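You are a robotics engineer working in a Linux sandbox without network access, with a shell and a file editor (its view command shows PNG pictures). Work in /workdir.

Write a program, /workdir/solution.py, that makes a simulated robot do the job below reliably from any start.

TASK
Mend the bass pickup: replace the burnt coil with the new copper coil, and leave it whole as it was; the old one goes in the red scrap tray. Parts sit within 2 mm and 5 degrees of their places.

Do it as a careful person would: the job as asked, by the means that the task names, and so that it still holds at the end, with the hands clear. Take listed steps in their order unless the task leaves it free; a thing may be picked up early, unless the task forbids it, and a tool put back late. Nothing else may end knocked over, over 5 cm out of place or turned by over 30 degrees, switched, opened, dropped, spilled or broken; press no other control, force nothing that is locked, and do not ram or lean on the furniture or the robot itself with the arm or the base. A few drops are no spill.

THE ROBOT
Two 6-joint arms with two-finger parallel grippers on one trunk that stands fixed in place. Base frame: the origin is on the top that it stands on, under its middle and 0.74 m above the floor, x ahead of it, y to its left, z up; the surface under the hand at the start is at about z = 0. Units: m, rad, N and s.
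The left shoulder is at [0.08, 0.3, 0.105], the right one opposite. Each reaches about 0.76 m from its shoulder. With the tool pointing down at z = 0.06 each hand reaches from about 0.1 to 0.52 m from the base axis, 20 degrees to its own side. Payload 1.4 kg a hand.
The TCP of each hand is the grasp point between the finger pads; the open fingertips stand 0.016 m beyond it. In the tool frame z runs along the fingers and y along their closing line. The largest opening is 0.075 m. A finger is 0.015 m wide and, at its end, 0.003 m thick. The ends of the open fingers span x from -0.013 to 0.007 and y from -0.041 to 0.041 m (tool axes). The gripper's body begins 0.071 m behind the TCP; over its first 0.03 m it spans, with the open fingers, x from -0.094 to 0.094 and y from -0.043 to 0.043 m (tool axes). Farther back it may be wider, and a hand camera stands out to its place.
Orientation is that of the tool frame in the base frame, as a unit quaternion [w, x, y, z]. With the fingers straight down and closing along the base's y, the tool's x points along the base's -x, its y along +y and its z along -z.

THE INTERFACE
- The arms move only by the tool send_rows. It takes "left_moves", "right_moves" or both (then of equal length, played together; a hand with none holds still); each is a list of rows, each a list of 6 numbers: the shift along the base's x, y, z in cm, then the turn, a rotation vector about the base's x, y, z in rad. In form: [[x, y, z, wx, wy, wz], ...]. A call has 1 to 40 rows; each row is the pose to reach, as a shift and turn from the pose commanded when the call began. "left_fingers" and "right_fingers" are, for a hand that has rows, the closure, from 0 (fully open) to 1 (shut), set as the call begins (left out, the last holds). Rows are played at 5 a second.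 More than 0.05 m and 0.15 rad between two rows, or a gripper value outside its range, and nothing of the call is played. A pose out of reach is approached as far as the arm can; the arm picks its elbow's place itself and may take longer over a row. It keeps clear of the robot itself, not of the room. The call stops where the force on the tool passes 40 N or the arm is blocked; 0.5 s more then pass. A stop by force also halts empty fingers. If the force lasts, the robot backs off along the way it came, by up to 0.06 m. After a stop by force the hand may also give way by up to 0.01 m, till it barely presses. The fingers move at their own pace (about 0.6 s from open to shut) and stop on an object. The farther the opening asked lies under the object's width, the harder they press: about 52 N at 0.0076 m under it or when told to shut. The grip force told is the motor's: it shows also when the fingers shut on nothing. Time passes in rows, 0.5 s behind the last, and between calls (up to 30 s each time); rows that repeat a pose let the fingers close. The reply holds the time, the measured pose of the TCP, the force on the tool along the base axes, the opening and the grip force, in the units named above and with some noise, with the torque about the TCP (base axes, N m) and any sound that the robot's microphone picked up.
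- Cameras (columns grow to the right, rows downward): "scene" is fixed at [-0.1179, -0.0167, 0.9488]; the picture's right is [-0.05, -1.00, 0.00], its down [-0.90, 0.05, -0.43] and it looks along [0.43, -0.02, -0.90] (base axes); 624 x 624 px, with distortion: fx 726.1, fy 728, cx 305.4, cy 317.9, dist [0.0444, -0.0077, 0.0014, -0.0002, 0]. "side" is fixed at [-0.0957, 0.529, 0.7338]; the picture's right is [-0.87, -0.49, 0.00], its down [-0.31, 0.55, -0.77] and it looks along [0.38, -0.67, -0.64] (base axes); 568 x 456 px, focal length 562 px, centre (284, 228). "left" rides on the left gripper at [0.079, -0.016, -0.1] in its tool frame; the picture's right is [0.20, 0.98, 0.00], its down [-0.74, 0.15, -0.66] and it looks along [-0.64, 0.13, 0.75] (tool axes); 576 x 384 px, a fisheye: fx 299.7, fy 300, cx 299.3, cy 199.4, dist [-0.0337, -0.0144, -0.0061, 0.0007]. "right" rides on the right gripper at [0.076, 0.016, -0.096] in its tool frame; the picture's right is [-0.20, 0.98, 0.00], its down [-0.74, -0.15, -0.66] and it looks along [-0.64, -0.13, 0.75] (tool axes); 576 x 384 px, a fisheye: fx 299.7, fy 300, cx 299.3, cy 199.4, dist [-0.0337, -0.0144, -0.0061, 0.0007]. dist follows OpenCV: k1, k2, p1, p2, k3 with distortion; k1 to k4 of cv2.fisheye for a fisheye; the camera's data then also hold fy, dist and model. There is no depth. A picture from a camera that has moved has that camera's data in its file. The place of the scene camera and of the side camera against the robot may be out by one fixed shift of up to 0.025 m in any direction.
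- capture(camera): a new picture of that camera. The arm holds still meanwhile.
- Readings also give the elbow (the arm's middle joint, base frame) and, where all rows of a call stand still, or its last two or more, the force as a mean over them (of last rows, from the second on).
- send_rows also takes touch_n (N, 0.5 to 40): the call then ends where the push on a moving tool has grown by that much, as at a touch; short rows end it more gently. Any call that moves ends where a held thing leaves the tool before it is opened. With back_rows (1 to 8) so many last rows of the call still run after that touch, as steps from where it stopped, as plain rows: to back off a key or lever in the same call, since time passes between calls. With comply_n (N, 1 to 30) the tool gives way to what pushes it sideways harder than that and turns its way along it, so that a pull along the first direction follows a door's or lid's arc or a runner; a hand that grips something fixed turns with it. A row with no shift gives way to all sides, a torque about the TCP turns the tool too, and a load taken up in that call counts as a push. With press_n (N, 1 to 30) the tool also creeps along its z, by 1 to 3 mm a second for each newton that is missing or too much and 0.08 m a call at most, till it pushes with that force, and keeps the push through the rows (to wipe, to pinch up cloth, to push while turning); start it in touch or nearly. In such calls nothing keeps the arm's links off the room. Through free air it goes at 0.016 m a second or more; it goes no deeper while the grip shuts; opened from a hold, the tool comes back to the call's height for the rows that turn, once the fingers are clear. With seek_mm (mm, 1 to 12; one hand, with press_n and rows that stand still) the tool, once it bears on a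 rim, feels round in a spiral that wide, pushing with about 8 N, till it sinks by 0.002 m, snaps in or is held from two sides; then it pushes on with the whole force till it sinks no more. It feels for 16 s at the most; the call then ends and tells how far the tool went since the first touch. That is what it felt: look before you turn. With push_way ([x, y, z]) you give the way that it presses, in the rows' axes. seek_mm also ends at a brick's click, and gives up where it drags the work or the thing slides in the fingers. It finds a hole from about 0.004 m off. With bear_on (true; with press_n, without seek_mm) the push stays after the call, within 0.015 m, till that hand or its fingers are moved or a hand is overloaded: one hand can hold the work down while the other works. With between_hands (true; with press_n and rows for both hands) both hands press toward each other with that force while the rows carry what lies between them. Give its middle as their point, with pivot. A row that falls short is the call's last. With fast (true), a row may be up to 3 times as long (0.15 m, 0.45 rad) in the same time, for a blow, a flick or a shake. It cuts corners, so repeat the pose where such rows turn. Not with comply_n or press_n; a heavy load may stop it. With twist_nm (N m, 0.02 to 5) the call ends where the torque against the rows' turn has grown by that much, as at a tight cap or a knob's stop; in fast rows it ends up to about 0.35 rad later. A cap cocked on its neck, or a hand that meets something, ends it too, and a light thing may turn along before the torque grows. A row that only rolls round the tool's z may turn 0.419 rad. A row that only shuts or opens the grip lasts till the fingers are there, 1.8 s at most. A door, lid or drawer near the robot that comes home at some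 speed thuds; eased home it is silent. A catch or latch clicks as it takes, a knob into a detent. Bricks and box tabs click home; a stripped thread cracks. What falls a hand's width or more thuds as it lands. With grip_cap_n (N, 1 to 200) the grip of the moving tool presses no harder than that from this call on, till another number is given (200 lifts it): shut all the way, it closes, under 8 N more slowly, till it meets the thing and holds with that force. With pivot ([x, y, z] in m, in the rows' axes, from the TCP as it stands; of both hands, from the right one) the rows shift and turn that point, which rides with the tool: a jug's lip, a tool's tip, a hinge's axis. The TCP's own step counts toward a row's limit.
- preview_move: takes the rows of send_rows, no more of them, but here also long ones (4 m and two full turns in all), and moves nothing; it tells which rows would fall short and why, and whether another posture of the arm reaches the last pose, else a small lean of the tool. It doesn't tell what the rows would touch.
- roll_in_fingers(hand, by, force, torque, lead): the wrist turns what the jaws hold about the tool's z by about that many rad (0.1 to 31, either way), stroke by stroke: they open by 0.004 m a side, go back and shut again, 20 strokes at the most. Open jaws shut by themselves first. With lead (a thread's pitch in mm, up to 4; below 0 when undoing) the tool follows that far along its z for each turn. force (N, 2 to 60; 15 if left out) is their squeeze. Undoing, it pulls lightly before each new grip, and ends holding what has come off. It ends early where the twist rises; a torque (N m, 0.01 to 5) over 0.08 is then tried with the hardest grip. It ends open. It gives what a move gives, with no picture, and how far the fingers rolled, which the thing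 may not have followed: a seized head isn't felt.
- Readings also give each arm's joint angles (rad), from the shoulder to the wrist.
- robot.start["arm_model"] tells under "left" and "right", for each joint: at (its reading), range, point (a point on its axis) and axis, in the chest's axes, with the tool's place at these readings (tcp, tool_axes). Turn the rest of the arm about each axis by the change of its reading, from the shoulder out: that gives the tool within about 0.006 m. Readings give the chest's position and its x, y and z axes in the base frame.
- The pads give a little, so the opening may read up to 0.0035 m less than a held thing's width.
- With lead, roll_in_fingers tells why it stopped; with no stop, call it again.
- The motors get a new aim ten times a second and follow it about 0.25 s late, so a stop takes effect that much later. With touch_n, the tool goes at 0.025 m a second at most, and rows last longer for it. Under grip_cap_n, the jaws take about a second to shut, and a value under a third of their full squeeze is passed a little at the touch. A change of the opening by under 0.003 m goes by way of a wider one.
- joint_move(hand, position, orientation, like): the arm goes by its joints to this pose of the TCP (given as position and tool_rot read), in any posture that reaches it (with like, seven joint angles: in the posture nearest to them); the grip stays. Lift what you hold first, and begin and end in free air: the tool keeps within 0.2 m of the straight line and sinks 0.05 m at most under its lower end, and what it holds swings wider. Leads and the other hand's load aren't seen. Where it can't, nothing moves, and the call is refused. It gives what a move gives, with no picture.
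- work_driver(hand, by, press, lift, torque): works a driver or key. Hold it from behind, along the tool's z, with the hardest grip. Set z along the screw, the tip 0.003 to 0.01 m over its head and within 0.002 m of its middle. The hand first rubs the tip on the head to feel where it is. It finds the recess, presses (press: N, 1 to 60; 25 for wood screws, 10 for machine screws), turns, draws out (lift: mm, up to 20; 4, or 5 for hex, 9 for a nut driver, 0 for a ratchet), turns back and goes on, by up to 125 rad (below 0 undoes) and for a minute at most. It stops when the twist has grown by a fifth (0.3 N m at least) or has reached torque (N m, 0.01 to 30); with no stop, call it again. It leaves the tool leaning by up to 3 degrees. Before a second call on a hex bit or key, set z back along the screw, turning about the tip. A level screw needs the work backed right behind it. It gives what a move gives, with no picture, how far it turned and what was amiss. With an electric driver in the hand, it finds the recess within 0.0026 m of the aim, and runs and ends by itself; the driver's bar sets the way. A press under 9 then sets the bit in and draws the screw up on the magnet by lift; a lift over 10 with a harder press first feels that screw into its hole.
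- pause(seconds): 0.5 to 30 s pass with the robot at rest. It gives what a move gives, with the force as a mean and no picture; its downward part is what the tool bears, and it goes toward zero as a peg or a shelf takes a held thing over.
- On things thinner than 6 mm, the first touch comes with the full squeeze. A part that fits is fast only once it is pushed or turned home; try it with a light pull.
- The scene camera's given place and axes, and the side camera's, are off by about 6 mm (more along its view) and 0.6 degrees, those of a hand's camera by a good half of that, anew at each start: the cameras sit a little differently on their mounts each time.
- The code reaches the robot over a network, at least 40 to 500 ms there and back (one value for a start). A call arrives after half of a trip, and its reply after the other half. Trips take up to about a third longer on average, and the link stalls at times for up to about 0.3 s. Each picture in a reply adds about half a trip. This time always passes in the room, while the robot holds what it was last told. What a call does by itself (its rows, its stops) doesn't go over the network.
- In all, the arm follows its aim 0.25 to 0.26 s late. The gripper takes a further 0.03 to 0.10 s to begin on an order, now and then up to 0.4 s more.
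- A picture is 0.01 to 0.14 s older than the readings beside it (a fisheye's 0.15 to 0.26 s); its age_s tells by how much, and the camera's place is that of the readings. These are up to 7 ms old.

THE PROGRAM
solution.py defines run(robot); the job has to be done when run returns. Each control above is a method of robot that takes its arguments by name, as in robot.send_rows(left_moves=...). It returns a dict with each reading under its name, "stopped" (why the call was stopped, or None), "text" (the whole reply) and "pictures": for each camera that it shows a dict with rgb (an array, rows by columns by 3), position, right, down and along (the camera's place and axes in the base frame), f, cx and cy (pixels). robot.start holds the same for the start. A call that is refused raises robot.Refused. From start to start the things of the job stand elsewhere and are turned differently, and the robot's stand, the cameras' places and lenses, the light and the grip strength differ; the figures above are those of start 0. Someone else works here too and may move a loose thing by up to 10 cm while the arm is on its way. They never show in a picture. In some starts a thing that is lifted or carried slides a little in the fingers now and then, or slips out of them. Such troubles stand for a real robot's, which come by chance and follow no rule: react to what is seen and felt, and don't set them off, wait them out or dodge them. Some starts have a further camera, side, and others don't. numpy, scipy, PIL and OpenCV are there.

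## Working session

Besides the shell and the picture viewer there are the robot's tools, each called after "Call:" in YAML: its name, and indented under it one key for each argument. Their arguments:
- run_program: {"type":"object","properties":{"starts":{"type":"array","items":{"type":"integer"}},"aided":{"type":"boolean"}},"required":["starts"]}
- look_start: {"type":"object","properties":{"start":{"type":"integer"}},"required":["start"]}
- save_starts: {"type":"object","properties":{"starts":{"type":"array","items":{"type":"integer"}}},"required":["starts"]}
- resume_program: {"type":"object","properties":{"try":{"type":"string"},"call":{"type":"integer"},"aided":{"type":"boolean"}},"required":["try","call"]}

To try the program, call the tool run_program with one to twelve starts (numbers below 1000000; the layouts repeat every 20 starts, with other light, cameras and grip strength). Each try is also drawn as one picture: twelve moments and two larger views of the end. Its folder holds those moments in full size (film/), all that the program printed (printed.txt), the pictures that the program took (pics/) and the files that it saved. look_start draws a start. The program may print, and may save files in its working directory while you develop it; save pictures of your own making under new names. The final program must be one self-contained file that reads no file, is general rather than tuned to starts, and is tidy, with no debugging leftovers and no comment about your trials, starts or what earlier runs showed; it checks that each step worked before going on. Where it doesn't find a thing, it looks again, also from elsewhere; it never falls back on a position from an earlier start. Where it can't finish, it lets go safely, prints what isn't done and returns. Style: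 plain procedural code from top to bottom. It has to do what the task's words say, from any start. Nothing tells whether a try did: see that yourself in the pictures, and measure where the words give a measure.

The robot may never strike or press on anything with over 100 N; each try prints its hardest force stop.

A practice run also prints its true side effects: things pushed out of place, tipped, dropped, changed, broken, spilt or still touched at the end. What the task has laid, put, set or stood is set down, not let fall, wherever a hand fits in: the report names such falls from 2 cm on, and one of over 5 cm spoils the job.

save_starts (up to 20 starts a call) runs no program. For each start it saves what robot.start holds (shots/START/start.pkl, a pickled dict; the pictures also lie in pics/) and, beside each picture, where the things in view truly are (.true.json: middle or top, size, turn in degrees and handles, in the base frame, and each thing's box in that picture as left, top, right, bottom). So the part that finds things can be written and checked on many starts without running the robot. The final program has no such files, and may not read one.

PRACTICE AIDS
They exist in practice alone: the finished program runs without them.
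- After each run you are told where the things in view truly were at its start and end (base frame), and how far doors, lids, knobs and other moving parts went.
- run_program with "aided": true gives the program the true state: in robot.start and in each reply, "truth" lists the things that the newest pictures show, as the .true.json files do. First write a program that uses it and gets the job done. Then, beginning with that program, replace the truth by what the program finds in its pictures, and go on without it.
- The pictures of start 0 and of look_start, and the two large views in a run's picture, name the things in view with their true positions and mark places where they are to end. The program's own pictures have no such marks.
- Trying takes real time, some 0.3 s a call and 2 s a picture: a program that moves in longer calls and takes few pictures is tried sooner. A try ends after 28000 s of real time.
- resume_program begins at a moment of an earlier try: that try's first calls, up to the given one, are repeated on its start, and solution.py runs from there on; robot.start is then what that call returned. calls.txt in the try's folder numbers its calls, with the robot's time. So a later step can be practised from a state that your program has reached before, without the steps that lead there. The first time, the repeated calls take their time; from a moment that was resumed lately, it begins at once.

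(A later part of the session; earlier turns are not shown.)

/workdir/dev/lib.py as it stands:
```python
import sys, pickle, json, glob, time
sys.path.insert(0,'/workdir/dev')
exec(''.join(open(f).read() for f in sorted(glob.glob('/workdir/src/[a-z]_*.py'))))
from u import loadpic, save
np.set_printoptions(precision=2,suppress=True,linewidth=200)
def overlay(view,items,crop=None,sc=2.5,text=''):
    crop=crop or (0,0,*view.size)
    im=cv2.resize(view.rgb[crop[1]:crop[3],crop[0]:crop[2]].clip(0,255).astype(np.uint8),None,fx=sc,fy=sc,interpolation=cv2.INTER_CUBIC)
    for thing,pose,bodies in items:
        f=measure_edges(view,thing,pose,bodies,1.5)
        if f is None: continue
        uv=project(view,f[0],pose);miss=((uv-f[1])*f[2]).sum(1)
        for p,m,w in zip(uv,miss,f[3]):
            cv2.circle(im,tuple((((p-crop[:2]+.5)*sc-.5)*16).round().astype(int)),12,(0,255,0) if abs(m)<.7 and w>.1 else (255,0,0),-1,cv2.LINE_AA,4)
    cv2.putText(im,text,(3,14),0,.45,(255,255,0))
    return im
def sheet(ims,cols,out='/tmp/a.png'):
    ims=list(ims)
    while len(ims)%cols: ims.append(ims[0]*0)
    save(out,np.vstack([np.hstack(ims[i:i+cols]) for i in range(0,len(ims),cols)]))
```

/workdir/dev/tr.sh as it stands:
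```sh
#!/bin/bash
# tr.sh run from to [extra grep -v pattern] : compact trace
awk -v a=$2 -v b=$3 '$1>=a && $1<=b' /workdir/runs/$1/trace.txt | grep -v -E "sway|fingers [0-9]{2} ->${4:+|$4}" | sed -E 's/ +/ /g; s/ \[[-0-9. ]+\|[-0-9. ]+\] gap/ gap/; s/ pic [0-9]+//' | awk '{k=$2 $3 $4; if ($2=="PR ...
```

Call:
run_program:
  starts: [34,38,21,26,27,43]
  aided: true

```text
start 34: the program ran to its end; ended at 668 s after 344 calls; force stops 0; side effects: none; picture: runs/016_start34/film.png
truly, at the start (base frame, m): copper coil middle [0.217, 0.049, 0.006], turned -112.0 degrees; blue pickup cover middle [0.269, -0.115, 0.039], turned -90.0 degrees; scrap top [0.284, -0.275, 0.004], turned 0.0 degrees; valve shield middle [0.379, 0.275, 0.03], turned -90.0 degrees; valve shield middle [0.439, 0.275, 0.03], turned -90.0 degrees; valve shield middle [0.379, 0.219, 0.03], turned -90.0 degrees; green pilot jewel middle [0.319, 0.275, 0.009], turned -90.0 degrees; valve shield middle [0.379, 0.163, 0.03], turned -90.0 degrees; red scrap tray middle [0.284, -0.275, 0.013], turned 0.0 degrees; pointer knob middle [0.259, 0.275, 0.008], turned -100.0 degrees; red fuse cap middle [0.319, 0.163, 0.01], turned -90.0 degrees; pointer knob middle [0.259, 0.219, 0.008], turned -145.0 degrees; red patch plug middle [0.31, -0.422, 0.007], turned -90.0 degrees; pickup leaflet middle [0.508, -0.125, 0.133], turned -92.0 degrees; pointer knob middle [0.259, 0.163, 0.008], turned -60.0 degrees; pointer knob middle [0.199, 0.275, 0.008], turned -70.0 degrees
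truly, at the end (base frame, m): copper coil middle [0.269, -0.115, 0.03], turned -90.0 degrees; blue pickup cover middle [0.269, -0.115, 0.039], turned -90.0 degrees; burnt coil middle [0.282, -0.275, 0.01], turned 180.0 degrees; scrap top [0.284, -0.275, 0.004], turned 0.0 degrees; valve shield middle [0.379, 0.275, 0.03], turned -90.0 degrees; valve shield middle [0.439, 0.275, 0.03], turned -90.0 degrees; valve shield middle [0.379, 0.219, 0.03], turned -90.0 degrees; green pilot jewel middle [0.319, 0.275, 0.009], turned -90.0 degrees; valve shield middle [0.379, 0.163, 0.03], turned -90.0 degrees; pointer knob middle [0.259, 0.275, 0.008], turned -100.0 degrees; red fuse cap middle [0.319, 0.163, 0.01], turned -90.0 degrees; red scrap tray middle [0.284, -0.275, 0.013], turned 0.0 degrees; pointer knob middle [0.259, 0.219, 0.008], turned -145.0 degrees; pickup leaflet middle [0.508, -0.125, 0.133], turned -92.0 degrees; red patch plug middle [0.31, -0.422, 0.007], turned -90.0 degrees; pointer knob middle [0.259, 0.163, 0.008], turned -60.0 degrees
The steel screen is not in the fingers.
The copper coil is not in the fingers.
The steel screen is not in the fingers.
The pickup is mended and the burnt coil is in the scrap tray.

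start 38: the program ran to its end; ended at 671 s after 305 calls; force stops 0; side effects: none; picture: runs/016_start38/film.png
truly, at the start (base frame, m): copper coil middle [0.127, 0.014, 0.006], turned -128.0 degrees; white taped coil middle [0.269, -0.115, 0.044], turned -90.0 degrees; blue pickup cover middle [0.269, -0.115, 0.039], turned -90.0 degrees; scrap top [0.284, -0.275, 0.004], turned 0.0 degrees; valve shield middle [0.379, 0.275, 0.03], turned -90.0 degrees; valve shield middle [0.439, 0.275, 0.03], turned -90.0 degrees; valve shield middle [0.379, 0.219, 0.03], turned -90.0 degrees; green pilot jewel middle [0.319, 0.275, 0.009], turned -90.0 degrees; valve shield middle [0.379, 0.163, 0.03], turned -90.0 degrees; red scrap tray middle [0.284, -0.275, 0.013], turned 0.0 degrees; pointer knob middle [0.259, 0.275, 0.008], turned -100.0 degrees; red fuse cap middle [0.319, 0.163, 0.01], turned -90.0 degrees; pointer knob middle [0.259, 0.219, 0.008], turned -145.0 degrees; red patch plug middle [0.31, -0.422, 0.007], turned -90.0 degrees; pointer knob middle [0.259, 0.163, 0.008], turned -60.0 degrees; pointer knob middle [0.199, 0.275, 0.008], turned -70.0 degrees
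truly, at the end (base frame, m): copper coil middle [0.269, -0.115, 0.03], turned -90.0 degrees; blue pickup cover middle [0.269, -0.115, 0.039], turned -90.0 degrees; burnt coil middle [0.28, -0.275, 0.01], turned -180.0 degrees; scrap top [0.284, -0.275, 0.004], turned 0.0 degrees; valve shield middle [0.379, 0.275, 0.03], turned -90.0 degrees; valve shield middle [0.439, 0.275, 0.03], turned -90.0 degrees; valve shield middle [0.379, 0.219, 0.03], turned -90.0 degrees; green pilot jewel middle [0.319, 0.275, 0.009], turned -90.0 degrees; valve shield middle [0.379, 0.163, 0.03], turned -90.0 degrees; pointer knob middle [0.259, 0.275, 0.008], turned -100.0 degrees; red fuse cap middle [0.319, 0.163, 0.01], turned -90.0 degrees; pointer knob middle [0.259, 0.219, 0.008], turned -145.0 degrees; red scrap tray middle [0.284, -0.275, 0.013], turned 0.0 degrees; pointer knob middle [0.259, 0.163, 0.008], turned -60.0 degrees; red patch plug middle [0.31, -0.422, 0.007], turned -90.0 degrees; pointer knob middle [0.199, 0.275, 0.008], turned -70.0 degrees
The pickup is mended and the burnt coil is in the scrap tray.

start 21: the program ran to its end; ended at 791 s after 373 calls; force stops 18, the hardest at 48 N; side effects: none; picture: runs/016_start21/film.png
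truly, at the start (base frame, m): copper coil middle [0.157, -0.118, 0.006], turned 14.0 degrees; white taped coil middle [0.269, -0.115, 0.044], turned -90.0 degrees; blue pickup cover middle [0.269, -0.115, 0.039], turned -90.0 degrees; scrap top [0.339, 0.042, 0.004], turned -1.0 degrees; valve shield middle [0.379, 0.275, 0.03], turned -90.0 degrees; valve shield middle [0.439, 0.275, 0.03], turned -90.0 degrees; valve shield middle [0.379, 0.219, 0.03], turned -90.0 degrees; green pilot jewel middle [0.319, 0.275, 0.009], turned -90.0 degrees; valve shield middle [0.379, 0.163, 0.03], turned -90.0 degrees; pointer knob middle [0.259, 0.275, 0.008], turned -100.0 degrees; red fuse cap middle [0.319, 0.163, 0.01], turned -90.0 degrees; pointer knob middle [0.259, 0.219, 0.008], turned -145.0 degrees; red patch plug middle [0.31, -0.422, 0.007], turned -90.0 degrees; pointer knob middle [0.259, 0.163, 0.008], turned -60.0 degrees; pointer knob middle [0.199, 0.275, 0.008], turned -70.0 degrees; red patch plug middle [0.31, -0.464, 0.007], turned -90.0 degrees
truly, at the end (base frame, m): copper coil middle [0.269, -0.115, 0.031], turned -90.0 degrees; steel screen middle [0.184, -0.117, 0.004], turned -89.0 degrees; white taped coil middle [0.354, -0.111, 0.007], turned -89.0 degrees; blue pickup cover middle [0.408, -0.269, 0.014], turned -25.0 degrees; burnt coil middle [0.336, 0.042, 0.01], turned 179.0 degrees; scrap top [0.339, 0.042, 0.004], turned -1.0 degrees; valve shield middle [0.379, 0.275, 0.03], turned -90.0 degrees; valve shield middle [0.439, 0.275, 0.03], turned -90.0 degrees; valve shield middle [0.379, 0.219, 0.03], turned -90.0 degrees; green pilot jewel middle [0.319, 0.275, 0.009], turned -90.0 degrees; valve shield middle [0.379, 0.163,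 0.03], turned -90.0 degrees; pointer knob middle [0.259, 0.275, 0.008], turned -100.0 degrees; red fuse cap middle [0.319, 0.163, 0.01], turned -90.0 degrees; pointer knob middle [0.259, 0.219, 0.008], turned -145.0 degrees; pointer knob middle [0.259, 0.163, 0.008], turned -60.0 degrees; red patch plug middle [0.31, -0.422, 0.007], turned -90.0 degrees
The steel screen is not in the fingers.
The steel screen is not in the fingers.
The steel screen is not in the fingers.
The steel screen is not in the fingers.
The steel screen is not in the fingers.
The steel screen is not in the fingers.
The steel screen is not in the fingers.
The steel screen is not in the fingers.
The steel screen is not in the fingers.
Stopped: the steel screen could not be brought to its place. Not done: fit the steel screen, fit the white coil, fit the cover.

start 26: the program ran to its end; ended at 609 s after 353 calls; force stops 0; side effects: none; picture: runs/016_start26/film.png
truly, at the start (base frame, m): copper coil middle [0.211, -0.08, 0.006], turned 156.0 degrees; white taped coil middle [0.319, -0.165, 0.044], turned -90.0 degrees; blue pickup cover middle [0.319, -0.165, 0.039], turned -90.0 degrees; scrap top [0.334, -0.325, 0.004], turned 0.0 degrees; valve shield middle [0.429, 0.225, 0.03], turned -90.0 degrees; valve shield middle [0.429, 0.169, 0.03], turned -90.0 degrees; green pilot jewel middle [0.369, 0.225, 0.009], turned -90.0 degrees; red scrap tray middle [0.334, -0.325, 0.013], turned 0.0 degrees; valve shield middle [0.489, 0.225, 0.03], turned -90.0 degrees; pointer knob middle [0.309, 0.225, 0.008], turned -100.0 degrees; valve shield middle [0.429, 0.113, 0.03], turned -90.0 degrees; pointer knob middle [0.309, 0.169, 0.008], turned -145.0 degrees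; red fuse cap middle [0.369, 0.113, 0.01], turned -90.0 degrees; pointer knob middle [0.309, 0.113, 0.008], turned -60.0 degrees; pointer knob middle [0.249, 0.225, 0.008], turned -70.0 degrees; pointer knob middle [0.249, 0.169, 0.008], turned -125.0 degrees
truly, at the end (base frame, m): copper coil middle [0.319, -0.165, 0.031], turned -90.0 degrees; white taped coil middle [0.319, -0.165, 0.044], turned -90.0 degrees; blue pickup cover middle [0.319, -0.165, 0.039], turned -90.0 degrees; burnt coil middle [0.332, -0.328, 0.01], turned 180.0 degrees; scrap top [0.334, -0.325, 0.004], turned 0.0 degrees; valve shield middle [0.429, 0.225, 0.03], turned -90.0 degrees; valve shield middle [0.429, 0.169, 0.03], turned -90.0 degrees; green pilot jewel middle [0.369, 0.225, 0.009], turned -90.0 degrees; valve shield middle [0.489, 0.225, 0.03], turned -90.0 degrees; pointer knob middle [0.309, 0.225, 0.008], turned -100.0 degrees; valve shield middle [0.429, 0.113, 0.03], turned -90.0 degrees; pointer knob middle [0.309, 0.169, 0.008], turned -145.0 degrees; red scrap tray middle [0.334, -0.325, 0.013], turned 0.0 degrees; red fuse cap middle [0.369, 0.113, 0.01], turned -90.0 degrees; pointer knob middle [0.309, 0.113, 0.008], turned -60.0 degrees; pointer knob middle [0.249, 0.225, 0.008], turned -70.0 degrees
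The pickup is mended and the burnt coil is in the scrap tray.

start 27: the program ran to its end; ended at 1014 s after 451 calls; force stops 0; side effects: none; picture: runs/016_start27/film.png
truly, at the start (base frame, m): copper coil middle [0.339, 0.024, 0.006], turned 132.0 degrees; white taped coil middle [0.269, -0.115, 0.044], turned -90.0 degrees; blue pickup cover middle [0.269, -0.115, 0.039], turned -90.0 degrees; scrap top [0.284, -0.275, 0.004], turned 0.0 degrees; valve shield middle [0.379, 0.275, 0.03], turned -90.0 degrees; valve shield middle [0.439, 0.275, 0.03], turned -90.0 degrees; valve shield middle [0.379, 0.219, 0.03], turned -90.0 degrees; green pilot jewel middle [0.319, 0.275, 0.009], turned -90.0 degrees; valve shield middle [0.379, 0.163, 0.03], turned -90.0 degrees; red scrap tray middle [0.284, -0.275, 0.013], turned 0.0 degrees; pointer knob middle [0.259, 0.275, 0.008], turned -100.0 degrees; red fuse cap middle [0.319, 0.163, 0.01], turned -90.0 degrees; pointer knob middle [0.259, 0.219, 0.008], turned -145.0 degrees; red patch plug middle [0.31, -0.422, 0.007], turned -90.0 degrees; pickup leaflet middle [0.532, -0.126, 0.133], turned -94.0 degrees; pointer knob middle [0.259, 0.163, 0.008], turned -60.0 degrees
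truly, at the end (base frame, m): copper coil middle [0.269, -0.115, 0.03], turned -90.0 degrees; white taped coil middle [0.269, -0.115, 0.044], turned -90.0 degrees; blue pickup cover middle [0.269, -0.115, 0.039], turned -90.0 degrees; burnt coil middle [0.282, -0.275, 0.01], turned 180.0 degrees; scrap top [0.284, -0.275, 0.004], turned 0.0 degrees; valve shield middle [0.379, 0.275, 0.03], turned -90.0 degrees; valve shield middle [0.439, 0.275, 0.03], turned -90.0 degrees; valve shield middle [0.379, 0.219, 0.03], turned -90.0 degrees; green pilot jewel middle [0.319, 0.275, 0.009], turned -90.0 degrees; valve shield middle [0.379, 0.163, 0.03], turned -90.0 degrees; pointer knob middle [0.259, 0.275, 0.008], turned -100.0 degrees; red fuse cap middle [0.319, 0.163, 0.01], turned -90.0 degrees; red scrap tray middle [0.284, -0.275, 0.013], turned 0.0 degrees; pointer knob middle [0.259, 0.219, 0.008], turned -145.0 degrees; pickup leaflet middle [0.532, -0.126, 0.133], turned -94.0 degrees; pointer knob middle [0.259, 0.163, 0.008], turned -60.0 degrees
The copper coil is not in the fingers.
The pickup is mended and the burnt coil is in the scrap tray.

start 43: the program ran to its end; ended at 609 s after 270 calls; force stops 0; side effects: none; picture: runs/016_start43/film.png
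truly, at the start (base frame, m): copper coil middle [0.129, -0.169, 0.006], turned 133.0 degrees; white taped coil middle [0.319, -0.165, 0.044], turned -90.0 degrees; blue pickup cover middle [0.319, -0.165, 0.039], turned -90.0 degrees; scrap top [0.334, -0.325, 0.004], turned 0.0 degrees; valve shield middle [0.429, 0.225, 0.03], turned -90.0 degrees; valve shield middle [0.429, 0.169, 0.03], turned -90.0 degrees; green pilot jewel middle [0.369, 0.225, 0.009], turned -90.0 degrees; red scrap tray middle [0.334, -0.325, 0.013], turned 0.0 degrees; valve shield middle [0.489, 0.225, 0.03], turned -90.0 degrees; pointer knob middle [0.309, 0.225, 0.008], turned -100.0 degrees; valve shield middle [0.429, 0.113, 0.03], turned -90.0 degrees; pointer knob middle [0.309, 0.169, 0.008], turned -145.0 degrees; red fuse cap middle [0.369, 0.113, 0.01], turned -90.0 degrees; pointer knob middle [0.309, 0.113, 0.008], turned -60.0 degrees; pointer knob middle [0.249, 0.225, 0.008], turned -70.0 degrees; pointer knob middle [0.249, 0.169, 0.008], turned -125.0 degrees
truly, at the end (base frame, m): copper coil middle [0.319, -0.165, 0.031], turned -90.0 degrees; steel screen middle [0.37, -0.152, 0.004], turned -96.0 degrees; white taped coil middle [0.197, -0.153, 0.007], turned -40.0 degrees; blue pickup cover middle [0.405, -0.18, 0.014], turned -97.0 degrees; burnt coil middle [0.333, -0.326, 0.01], turned 179.0 degrees; scrap top [0.334, -0.325, 0.004], turned 0.0 degrees; valve shield middle [0.429, 0.225, 0.03], turned -90.0 degrees; valve shield middle [0.429, 0.169, 0.03], turned -90.0 degrees; green pilot jewel middle [0.369, 0.225, 0.009], turned -90.0 degrees; valve shield middle [0.489, 0.225, 0.03], turned -90.0 degrees; pointer knob middle [0.309, 0.225, 0.008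], turned -100.0 degrees; valve shield middle [0.429, 0.113, 0.03], turned -90.0 degrees; pointer knob middle [0.309, 0.169, 0.008], turned -145.0 degrees; red scrap tray middle [0.334, -0.325, 0.013], turned 0.0 degrees; red fuse cap middle [0.369, 0.113, 0.01], turned -90.0 degrees; pointer knob middle [0.309, 0.113, 0.008], turned -60.0 degrees
Stopped: the steel screen could not be brought to its place. Not done: fit the steel screen, fit the white coil, fit the cover.
```

```bash
cd /workdir; for s in 34 38 26 27 21 43; do echo "== $s"; grep -E "INJECT|STOPPED|PRINT|> stand_up|> nudge|< roll_up|> find|> bring" -A0 runs/016_start$s/trace.txt | grep -v '^--' | sed -E 's/ +/ /g' | awk '{k=$2 $3 $4 $5; if (k==p) {n++; next}; if(n) printf "(x%d) ", n+1; n=0; p=k; printf "%s | ", substr($0,1,52)}' | sed 's/> bring //g; s/ is_[a-z]*//g'; echo; done
```

```text
== 34
 0 > find holder [20. 20. 20. 0.09 0.09 0.14] |  15 > find scrap tray [8. 8. 1.5 0.01 0.01 0.09] |  18 > find copper coil [8. 8. 1.5 0.01 0.01 0.09] |  21 cover park |  37 white coil park |  45 INJECT white coil [ -9. -38. 46.] [ 0. 0. -11.] |  69 steel screen park |  78 STOPPED stopped in row 14 (right hand): the held |  78 PRINT The steel screen is not in the fingers. |  82 burnt coil scrap |  99 copper coil fit | 112 STOPPED stopped in row 11 (right hand): the held | 112 PRINT The copper coil is not in the fingers. | 139 steel screen fit | 149 INJECT steel screen [ 8. -43. 41.] [ 0. 0. -1.] | 161 > nudge steel screen | 179 STOPPED stopped in row 8 (right hand): the held  | 179 PRINT The steel screen is not in the fingers. | 214 white coil fit | 241 cover fit | 251 INJECT cover [-19. -34. 50.] [0. 0. 5.] | 259 > stand_up cover | 270 < roll_upright False | 283 < roll_upright True | 285 > stand_up cover | 305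 < roll_upright True | 342 PRINT The pickup is mended and the burnt coil is | 
== 38
 0 > find holder [20. 20. 20. 0.09 0.09 0.14] |  15 > find scrap tray [8. 8. 1.5 0.01 0.01 0.09] |  20 > find copper coil [8. 8. 1.5 0.01 0.01 0.09] |  23 cover park |  31 INJECT cover [ -1. -32. 52.] [ 0. 0. -3.] |  39 > stand_up cover |  57 < roll_upright True |  59 white coil park |  76 steel screen park |  92 burnt coil scrap | 109 copper coil fit | 118 INJECT copper coil [ 7. 18. 59.] [ 0. 0. 13.] | 197 steel screen fit | 228 white coil fit | 237 INJECT white coil [-17. -23. 59.] [ 0. 0. -3.] | 267 cover fit | 303 PRINT The pickup is mended and the burnt coil is | 
== 26
 0 > find holder [20. 20. 20. 0.09 0.09 0.14] |  15 > find scrap tray [8. 8. 1.5 0.01 0.01 0.09] |  20 > find copper coil [8. 8. 1.5 0.01 0.01 0.09] |  23 cover park |  31 INJECT cover [ -0. -26. 58.] [ 0. 0. -13.] |  39 > stand_up cover |  81 < roll_upright True |  83 white coil park |  98 steel screen park | 113 burnt coil scrap | 131 copper coil fit | 140 INJECT copper coil [ -7. -27. 57.] [ 0. 0. -15.] | 152 > nudge copper coil | 213 steel screen fit | 225 INJECT steel screen [ 1. 23. 59.] [ 0. 0. -5.] | 237 > nudge steel screen | (x2) 289 white coil fit | 323 cover fit | 351 PRINT The pickup is mended and the burnt coil is | 
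== 27
 0 > find holder [20. 20. 20. 0.09 0.09 0.14] |  15 > find scrap tray [8. 8. 1.5 0.01 0.01 0.09] |  20 > find copper coil [8. 8. 1.5 0.01 0.01 0.09] |  23 cover park |  38 white coil park |  46 INJECT white coil [ 0. -25. 59.] [0. 0. 1.] |  58 > nudge white coil |  83 steel screen park |  98 burnt coil scrap | 115 copper coil fit | 125 INJECT copper coil [ 17. -40. 44.] [ 0. 0. 12.] | 137 > nudge copper coil | (x2) 167 PRINT The copper coil is not in the fingers. | 175 > nudge copper coil | (x2) 248 steel screen fit | 274 white coil fit | 308 cover fit | 318 INJECT cover [ 15. -16. 59.] [ 0. 0. -7.] | 330 > find cover | 403 > stand_up cover | 424 < roll_upright True | 449 PRINT The pickup is mended and the burnt coil is | 
== 21
 0 > find holder [20. 20. 20. 0.09 0.09 0.14] |  15 > find scrap tray [8. 8. 1.5 0.01 0.01 0.09] |  18 > find copper coil [8. 8. 1.5 0.01 0.01 0.09] |  21 cover park |  29 INJECT cover [ 3. -37. 47.] [ 0. 0. -11.] |  37 > stand_up cover |  55 < roll_upright True |  59 > stand_up cover |  78 < roll_upright True |  80 > stand_up cover |  98 < roll_upright True | 100 white coil park | 115 steel screen park | 123 INJECT steel screen [ 9. 24. 59.] [ 0. 0. 13.] | 131 burnt coil scrap | 149 copper coil fit | 192 steel screen fit | 196 > nudge steel screen | 213 STOPPED stopped in row 5 (right hand): the force | (x2) 217 PRINT The steel screen is not in the fingers. | 228 STOPPED stopped in row 4 (right hand): the force | (x2) 232 PRINT The steel screen is not in the fingers. | 243 STOPPED stopped in row 4 (right hand): the force | (x2) 247 PRINT The steel screen is not in the fingers. | 258 STOPPED stopped in row 3 (right hand): the force | (x2) 262 PRINT The steel screen is not in the fingers. | 273 STOPPED stopped in row 3 (right hand): the force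 | (x2) 277 PRINT The steel screen is not in the fingers. | 288 STOPPED stopped in row 3 (right hand): the force | (x2) 292 PRINT The steel screen is not in the fingers. | 303 STOPPED stopped in row 3 (right hand): the force | (x2) 307 PRINT The steel screen is not in the fingers. | 318 STOPPED stopped in row 3 (right hand): the force | (x2) 322 PRINT The steel screen is not in the fingers. | 336 STOPPED stopped in row 5 (right hand): the force | (x2) 340 PRINT The steel screen is not in the fingers. | 346 > nudge steel screen | 371 PRINT Stopped: the steel screen could not be bro | 
== 43
 0 > find holder [20. 20. 20. 0.09 0.09 0.14] |  15 > find scrap tray [8. 8. 1.5 0.01 0.01 0.09] |  20 > find copper coil [8. 8. 1.5 0.01 0.01 0.09] |  23 cover park |  39 white coil park |  47 INJECT white coil [-11. -15. 59.] [ 0. 0. -11.] |  55 steel screen park |  70 burnt coil scrap |  87 copper coil fit | 119 steel screen fit | 128 INJECT steel screen [-11. 31. 53.] [ 0. 0. 10.] | 140 > nudge steel screen | (x11) 268 PRINT Stopped: the steel screen could not be bro | 
```

```bash
cd /workdir && W=160 dev/tr.sh 016_start21 123 131 "mount|see holder|choose_grip|> set_down" | head; W=160 dev/tr.sh 016_start21 192 233 "mount|see holder|choose_grip|> set_down" | head -50; echo; W=160 dev/tr.sh 016_start43 128 175 "mount|see holder|choose_grip|> set_down" | head -50
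```

```text
123 see steel screen (258.9 -121.3 57.9 h-90.5 t0.2) rel[0.34 0.15 57.93 | -0.3 -0.2 -0.0] grip[-0.40 0.12 -17.67 | 0.4 0.2 0.0] true [269, -116, 61] -90.0 0
123 > park view
123 INJECT steel screen [ 9. 24. 59.] [ 0. 0. 13.]
124 move (282.3 -130.8 76.7 h-77.6 t0.2) gap 20.8 t 266
126 move (286.0 -128.6 94.7 h-77.6 t0.7) gap 27.8 t 268
127 fingers 0 -> 0.0
127 < set_down False
128 > locate steel screen
129 see steel screen None 48/0 true [332, -116, 4] -88.0 0
129 see steel screen None 19/23 true [332, -116, 4] -88.0 0
192 see copper coil (260.0 -122.6 27.3 h-90.9 t0.2) 72/65/100 rel[0.28 0.84 26.21 | 0.0 0.0 -0.1] true [269, -115, 31] -90.0 0
192 > bring steel screen fit is_fitted
192 > take steel screen
195 move (324.7 -123.4 41.5 h-89.2 t0.0) gap 41.0 t 404
196 see steel screen (324.5 -122.9 -1.3 h87.4 t0.3) 38/99 true [332, -116, 4] -88.0 0
196 see steel screen (322.4 -122.6 -1.7 h90.8 t0.2) 69/100 25/99 14/100 true [332, -116, 4] -88.0 0
196 > nudge steel screen
197 fingers 0 -> 0.0
198 move (321.6 -64.6 43.0 h-89.2 t0.0) gap 0.0 t 411
200 move (320.8 -169.6 42.5 h-89.3 t1.4) gap 0.0 t 421
201 > locate steel screen
202 see steel screen None 20/64 true [318, -204, 4] -101.0 0
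202 see steel screen* None 24/62 true [318, -204, 4] -101.0 0
203 move (324.2 -247.6 95.0 h-89.2 t0.0) gap 41.9 t 426
204 see steel screen None 13/65 true [318, -204, 4] -101.0 0
204 see steel screen* None 18/67 true [318, -204, 4] -101.0 0
204 see steel screen (308.4 -212.7 -2.0 h78.3 t0.5) 84/100 58/100 45/100 true [318, -204, 4] -101.0 0
204 see steel screen* (421.1 -223.4 -0.0 h83.8 t0.0) 60/100 60/100 57/100 true [318, -204, 4] -101.0 0
204 > take steel screen
207 move (308.4 -212.7 41.0 h-101.7 t0.0) gap 41.9 t 432
208 see steel screen (307.1 -209.4 -2.4 h78.4 t0.3) 80/100 true [318, -204, 4] -101.0 0
209 move (301.5 -236.8 26.6 h-101.6 t0.0) gap 41.9 t 434
213 STOPPED stopped in row 5 (right hand): the force on the tool passed its limit at 40 N (the readings are from after the stop); the commanded pose is now the 
213 move (301.5 -236.8 15.9 h-101.6 t0.0) gap 41.9 t 447
216 STOPPED stopped in row 3 (right hand): the force on the tool passed its limit at 47 N (the readings are from after the stop); the commanded pose is now the 
217 fingers 0 -> 0.0
217 PRINT The steel screen is not in the fingers.
218 > locate steel screen
219 see steel screen (306.7 -210.3 -2.7 h78.1 t0.4) 81/100 true [318, -204, 4] -101.0 0
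219 see steel screen* (305.8 -211.2 -2.4 h78.1 t0.3) 35/100 true [318, -204, 4] -101.0 0
219 > take steel screen
222 move (306.7 -210.2 40.3 h-101.9 t0.0) gap 41.9 t 465
223 see steel screen (306.4 -208.7 -2.7 h78.6 t0.2) 73/100 true [318, -204, 4] -101.0 0
224 move (300.9 -236.1 26.3 h-101.4 t0.0) gap 42.2 t 467
228 STOPPED stopped in row 4 (right hand): the force on the tool passed its limit at 44 N (the readings are from after the stop); the commanded pose is now the 
228 move (300.9 -236.1 15.6 h-101.4 t0.0) gap 41.9 t 480
231 STOPPED stopped in row 3 (right hand): the force on the tool passed its limit at 47 N (the readings are from after the stop); the commanded pose is now the 
232 fingers 0 -> 0.6
232 PRINT The steel screen is not in the fingers.
233 > locate steel screen

128 see steel screen (224.7 -69.9 38.6 h-90.0 t0.8) grip[0.09 0.10 -16.71 | 0.1 0.9 0.4] true [221, -74, 41] -89.0 0
128 > fit view
128 INJECT steel screen [-11. 31. 53.] [ 0. 0. 10.]
129 move (354.2 -152.6 69.9 h-80.5 t0.8) gap 20.9 t 291
131 move (353.9 -152.7 83.5 h-80.4 t0.5) gap 28.1 t 293
132 fingers 0 -> 0.0
133 > locate steel screen
134 see steel screen None 49/0 true [370, -152, 4] -96.0 0
134 see steel screen None 21/21 true [370, -152, 4] -96.0 0
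134 see steel screen* None 19/30 true [370, -152, 4] -96.0 0
135 move (357.3 -178.0 95.0 h-80.1 t0.0) gap 42.1 t 300
136 see steel screen None 51/0 true [370, -152, 4] -96.0 0
136 see steel screen None 30/17 true [370, -152, 4] -96.0 0
136 see steel screen* None 21/35 true [370, -152, 4] -96.0 0
136 see steel screen (374.9 -151.3 -0.7 h83.0 t0.0) 78/100 48/100 44/100 true [370, -152, 4] -96.0 0
136 see steel screen* (285.6 -187.0 0.4 h89.4 t0.6) 51/100 50/100 56/74 true [370, -152, 4] -96.0 0
136 > take steel screen
139 move (374.9 -151.3 42.3 h-97.0 t0.0) gap 42.1 t 306
140 see steel screen (373.4 -148.8 -1.0 h83.4 t0.2) 78/100 true [370, -152, 4] -96.0 0
140 > nudge steel screen
141 fingers 0 -> 0.0
142 move (366.7 -206.4 43.0 h-96.6 t0.0) gap 0.0 t 314
144 move (375.3 -128.1 43.9 h-96.8 t0.4) gap 0.0 t 322
145 > locate steel screen
146 see steel screen None 18/100 true [370, -152, 4] -96.0 0
146 see steel screen* None 12/100 true [370, -152, 4] -96.0 0
147 move (378.6 -104.1 95.0 h-96.6 t0.0) gap 42.1 t 328
148 see steel screen None 12/100 true [370, -152, 4] -96.0 0
148 see steel screen* None 8/100 true [370, -152, 4] -96.0 0
148 see steel screen (373.4 -149.9 -0.1 h83.3 t0.2) 79/100 49/100 20/100 true [370, -152, 4] -96.0 0
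148 see steel screen* (454.4 -95.2 1.2 h86.4 t0.3) 73/100 44/100 26/78 true [370, -152, 4] -96.0 0
148 > take steel screen
151 move (373.4 -149.9 42.9 h-96.7 t0.0) gap 42.1 t 334
152 see steel screen (374.3 -150.7 -1.2 h83.1 t0.4) 73/100 true [370, -152, 4] -96.0 0
152 > nudge steel screen
153 fingers 0 -> 0.4
154 move (367.3 -208.3 43.0 h-96.9 t0.0) gap 0.4 t 342
156 move (376.8 -131.6 43.8 h-97.1 t0.4) gap 0.4 t 350
157 > locate steel screen
158 see steel screen None 19/100 true [370, -152, 4] -96.0 0
158 see steel screen* None 14/100 true [370, -152, 4] -96.0 0
159 move (379.7 -106.1 95.0 h-96.9 t0.0) gap 41.4 t 355
160 see steel screen None 9/100 true [370, -152, 4] -96.0 0
160 see steel screen* None 8/100 true [370, -152, 4] -96.0 0
160 see steel screen (373.5 -149.8 -0.2 h83.4 t0.2) 74/100 45/100 19/100 true [370, -152, 4] -96.0 0
160 see steel screen* (454.3 -98.3 1.0 h86.4 t0.3) 73/100 44/100 30/80 true [370, -152, 4] -96.0 0
160 > take steel screen
163 move (373.5 -149.8 42.8 h-96.6 t0.0) gap 41.4 t 362
164 see steel screen (374.3 -151.2 -1.0 h83.1 t0.5) 75/100 true [370, -152, 4] -96.0 0
164 > nudge steel screen
```

```bash
cd /workdir && awk '$1>=207 && $1<=231' runs/016_start21/trace.txt | grep -v -E "see|choose" | cut -c1-150; tail -1 runs/016_start21/trace.txt;  RAW=1 python3 dev/show.py 016_start21 2 1.2 0,0,576,384 208 219
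```

```text
207   move (308.4 -212.7 41.0 h-101.7 t0.0) [2.58 -2.25 0.82 | -0.3 -0.6 -0.3] gap 41.9 t 432
209   move (301.5 -236.8 26.6 h-101.6 t0.0) [-10.80 5.83 13.27 | 2.5 2.6 0.1] gap 41.9 t 434
210   sway [-10.34 6.53 12.92 | 2.5 2.4 0.4] F [-1.7, 3.1, 9.2]
211   sway [-9.30 6.83 11.84 | 2.2 1.8 0.4] F [-4.5, 5.3, 18.2]
212   sway [-6.55 5.26 7.32 | 1.5 1.4 0.5] F [-4.1, 7.0, 24.3]
213   STOPPED stopped in row 5 (right hand): the force on the tool passed its limit at 40 N (the readings are from after the stop); the commanded pose
213   move (301.5 -236.8 15.9 h-101.6 t0.0) [-9.24 7.85 23.96 | 2.4 2.1 0.4] gap 41.9 t 447
214   sway [-8.67 8.02 21.94 | 3.1 1.4 0.6] F [-4.4, 3.8, 20.5]
215   sway [-6.39 6.76 16.45 | 2.4 0.8 0.4] F [-7.4, 6.0, 34.3]
216   STOPPED stopped in row 3 (right hand): the force on the tool passed its limit at 47 N (the readings are from after the stop); the commanded pose
216   sway [-8.42 9.62 23.86 | 3.2 1.1 0.3] F [0.0, 0.6, 7.6]
217   fingers 0 -> 0.0
217   PRINT The steel screen is not in the fingers.
218  fingers 42 -> 41.9
218  > locate steel screen
219  > take steel screen
220   fingers 42 -> 41.9
222   move (306.7 -210.2 40.3 h-101.9 t0.0) [5.07 -7.82 -5.16 | -2.4 -1.5 0.1] gap 41.9 t 465
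224   move (300.9 -236.1 26.3 h-101.4 t0.0) [-16.28 -5.35 8.70 | 0.0 4.5 -0.8] gap 42.2 t 467
225   sway [-16.53 -5.22 7.70 | -1.2 5.3 -0.3] F [-3.8, 3.3, 13.3]
226   sway [-15.81 -4.64 7.28 | -1.5 4.4 -0.3] F [-2.8, 7.8, 23.1]
227   sway [-13.66 -6.61 2.81 | -1.7 4.0 -0.3] F [-5.9, 10.0, 29.4]
228   STOPPED stopped in row 4 (right hand): the force on the tool passed its limit at 44 N (the readings are from after the stop); the commanded pose
228   move (300.9 -236.1 15.6 h-101.4 t0.0) [-17.20 -5.71 19.05 | -1.3 5.0 -0.2] gap 41.9 t 480
229   sway [-16.37 -5.37 17.81 | -1.3 4.8 -0.6] F [-3.0, 4.7, 20.8]
230   sway [-14.23 -7.10 12.98 | -1.9 3.7 -0.6] F [-3.3, 9.2, 35.9]
231   STOPPED stopped in row 3 (right hand): the force on the tool passed its limit at 47 N (the readings are from after the stop); the commanded pose
231   sway [-17.14 -5.87 19.11 | -1.2 4.7 -0.6] F [0.3, 0.4, 7.6]
373 offsets [  0.    -0.96  16.72  29.93  25.99 -12.24] play [ 9.63  9.87 17.06 12.5  16.68 12.56] mount [  80.28   16.14 -100.18]
```

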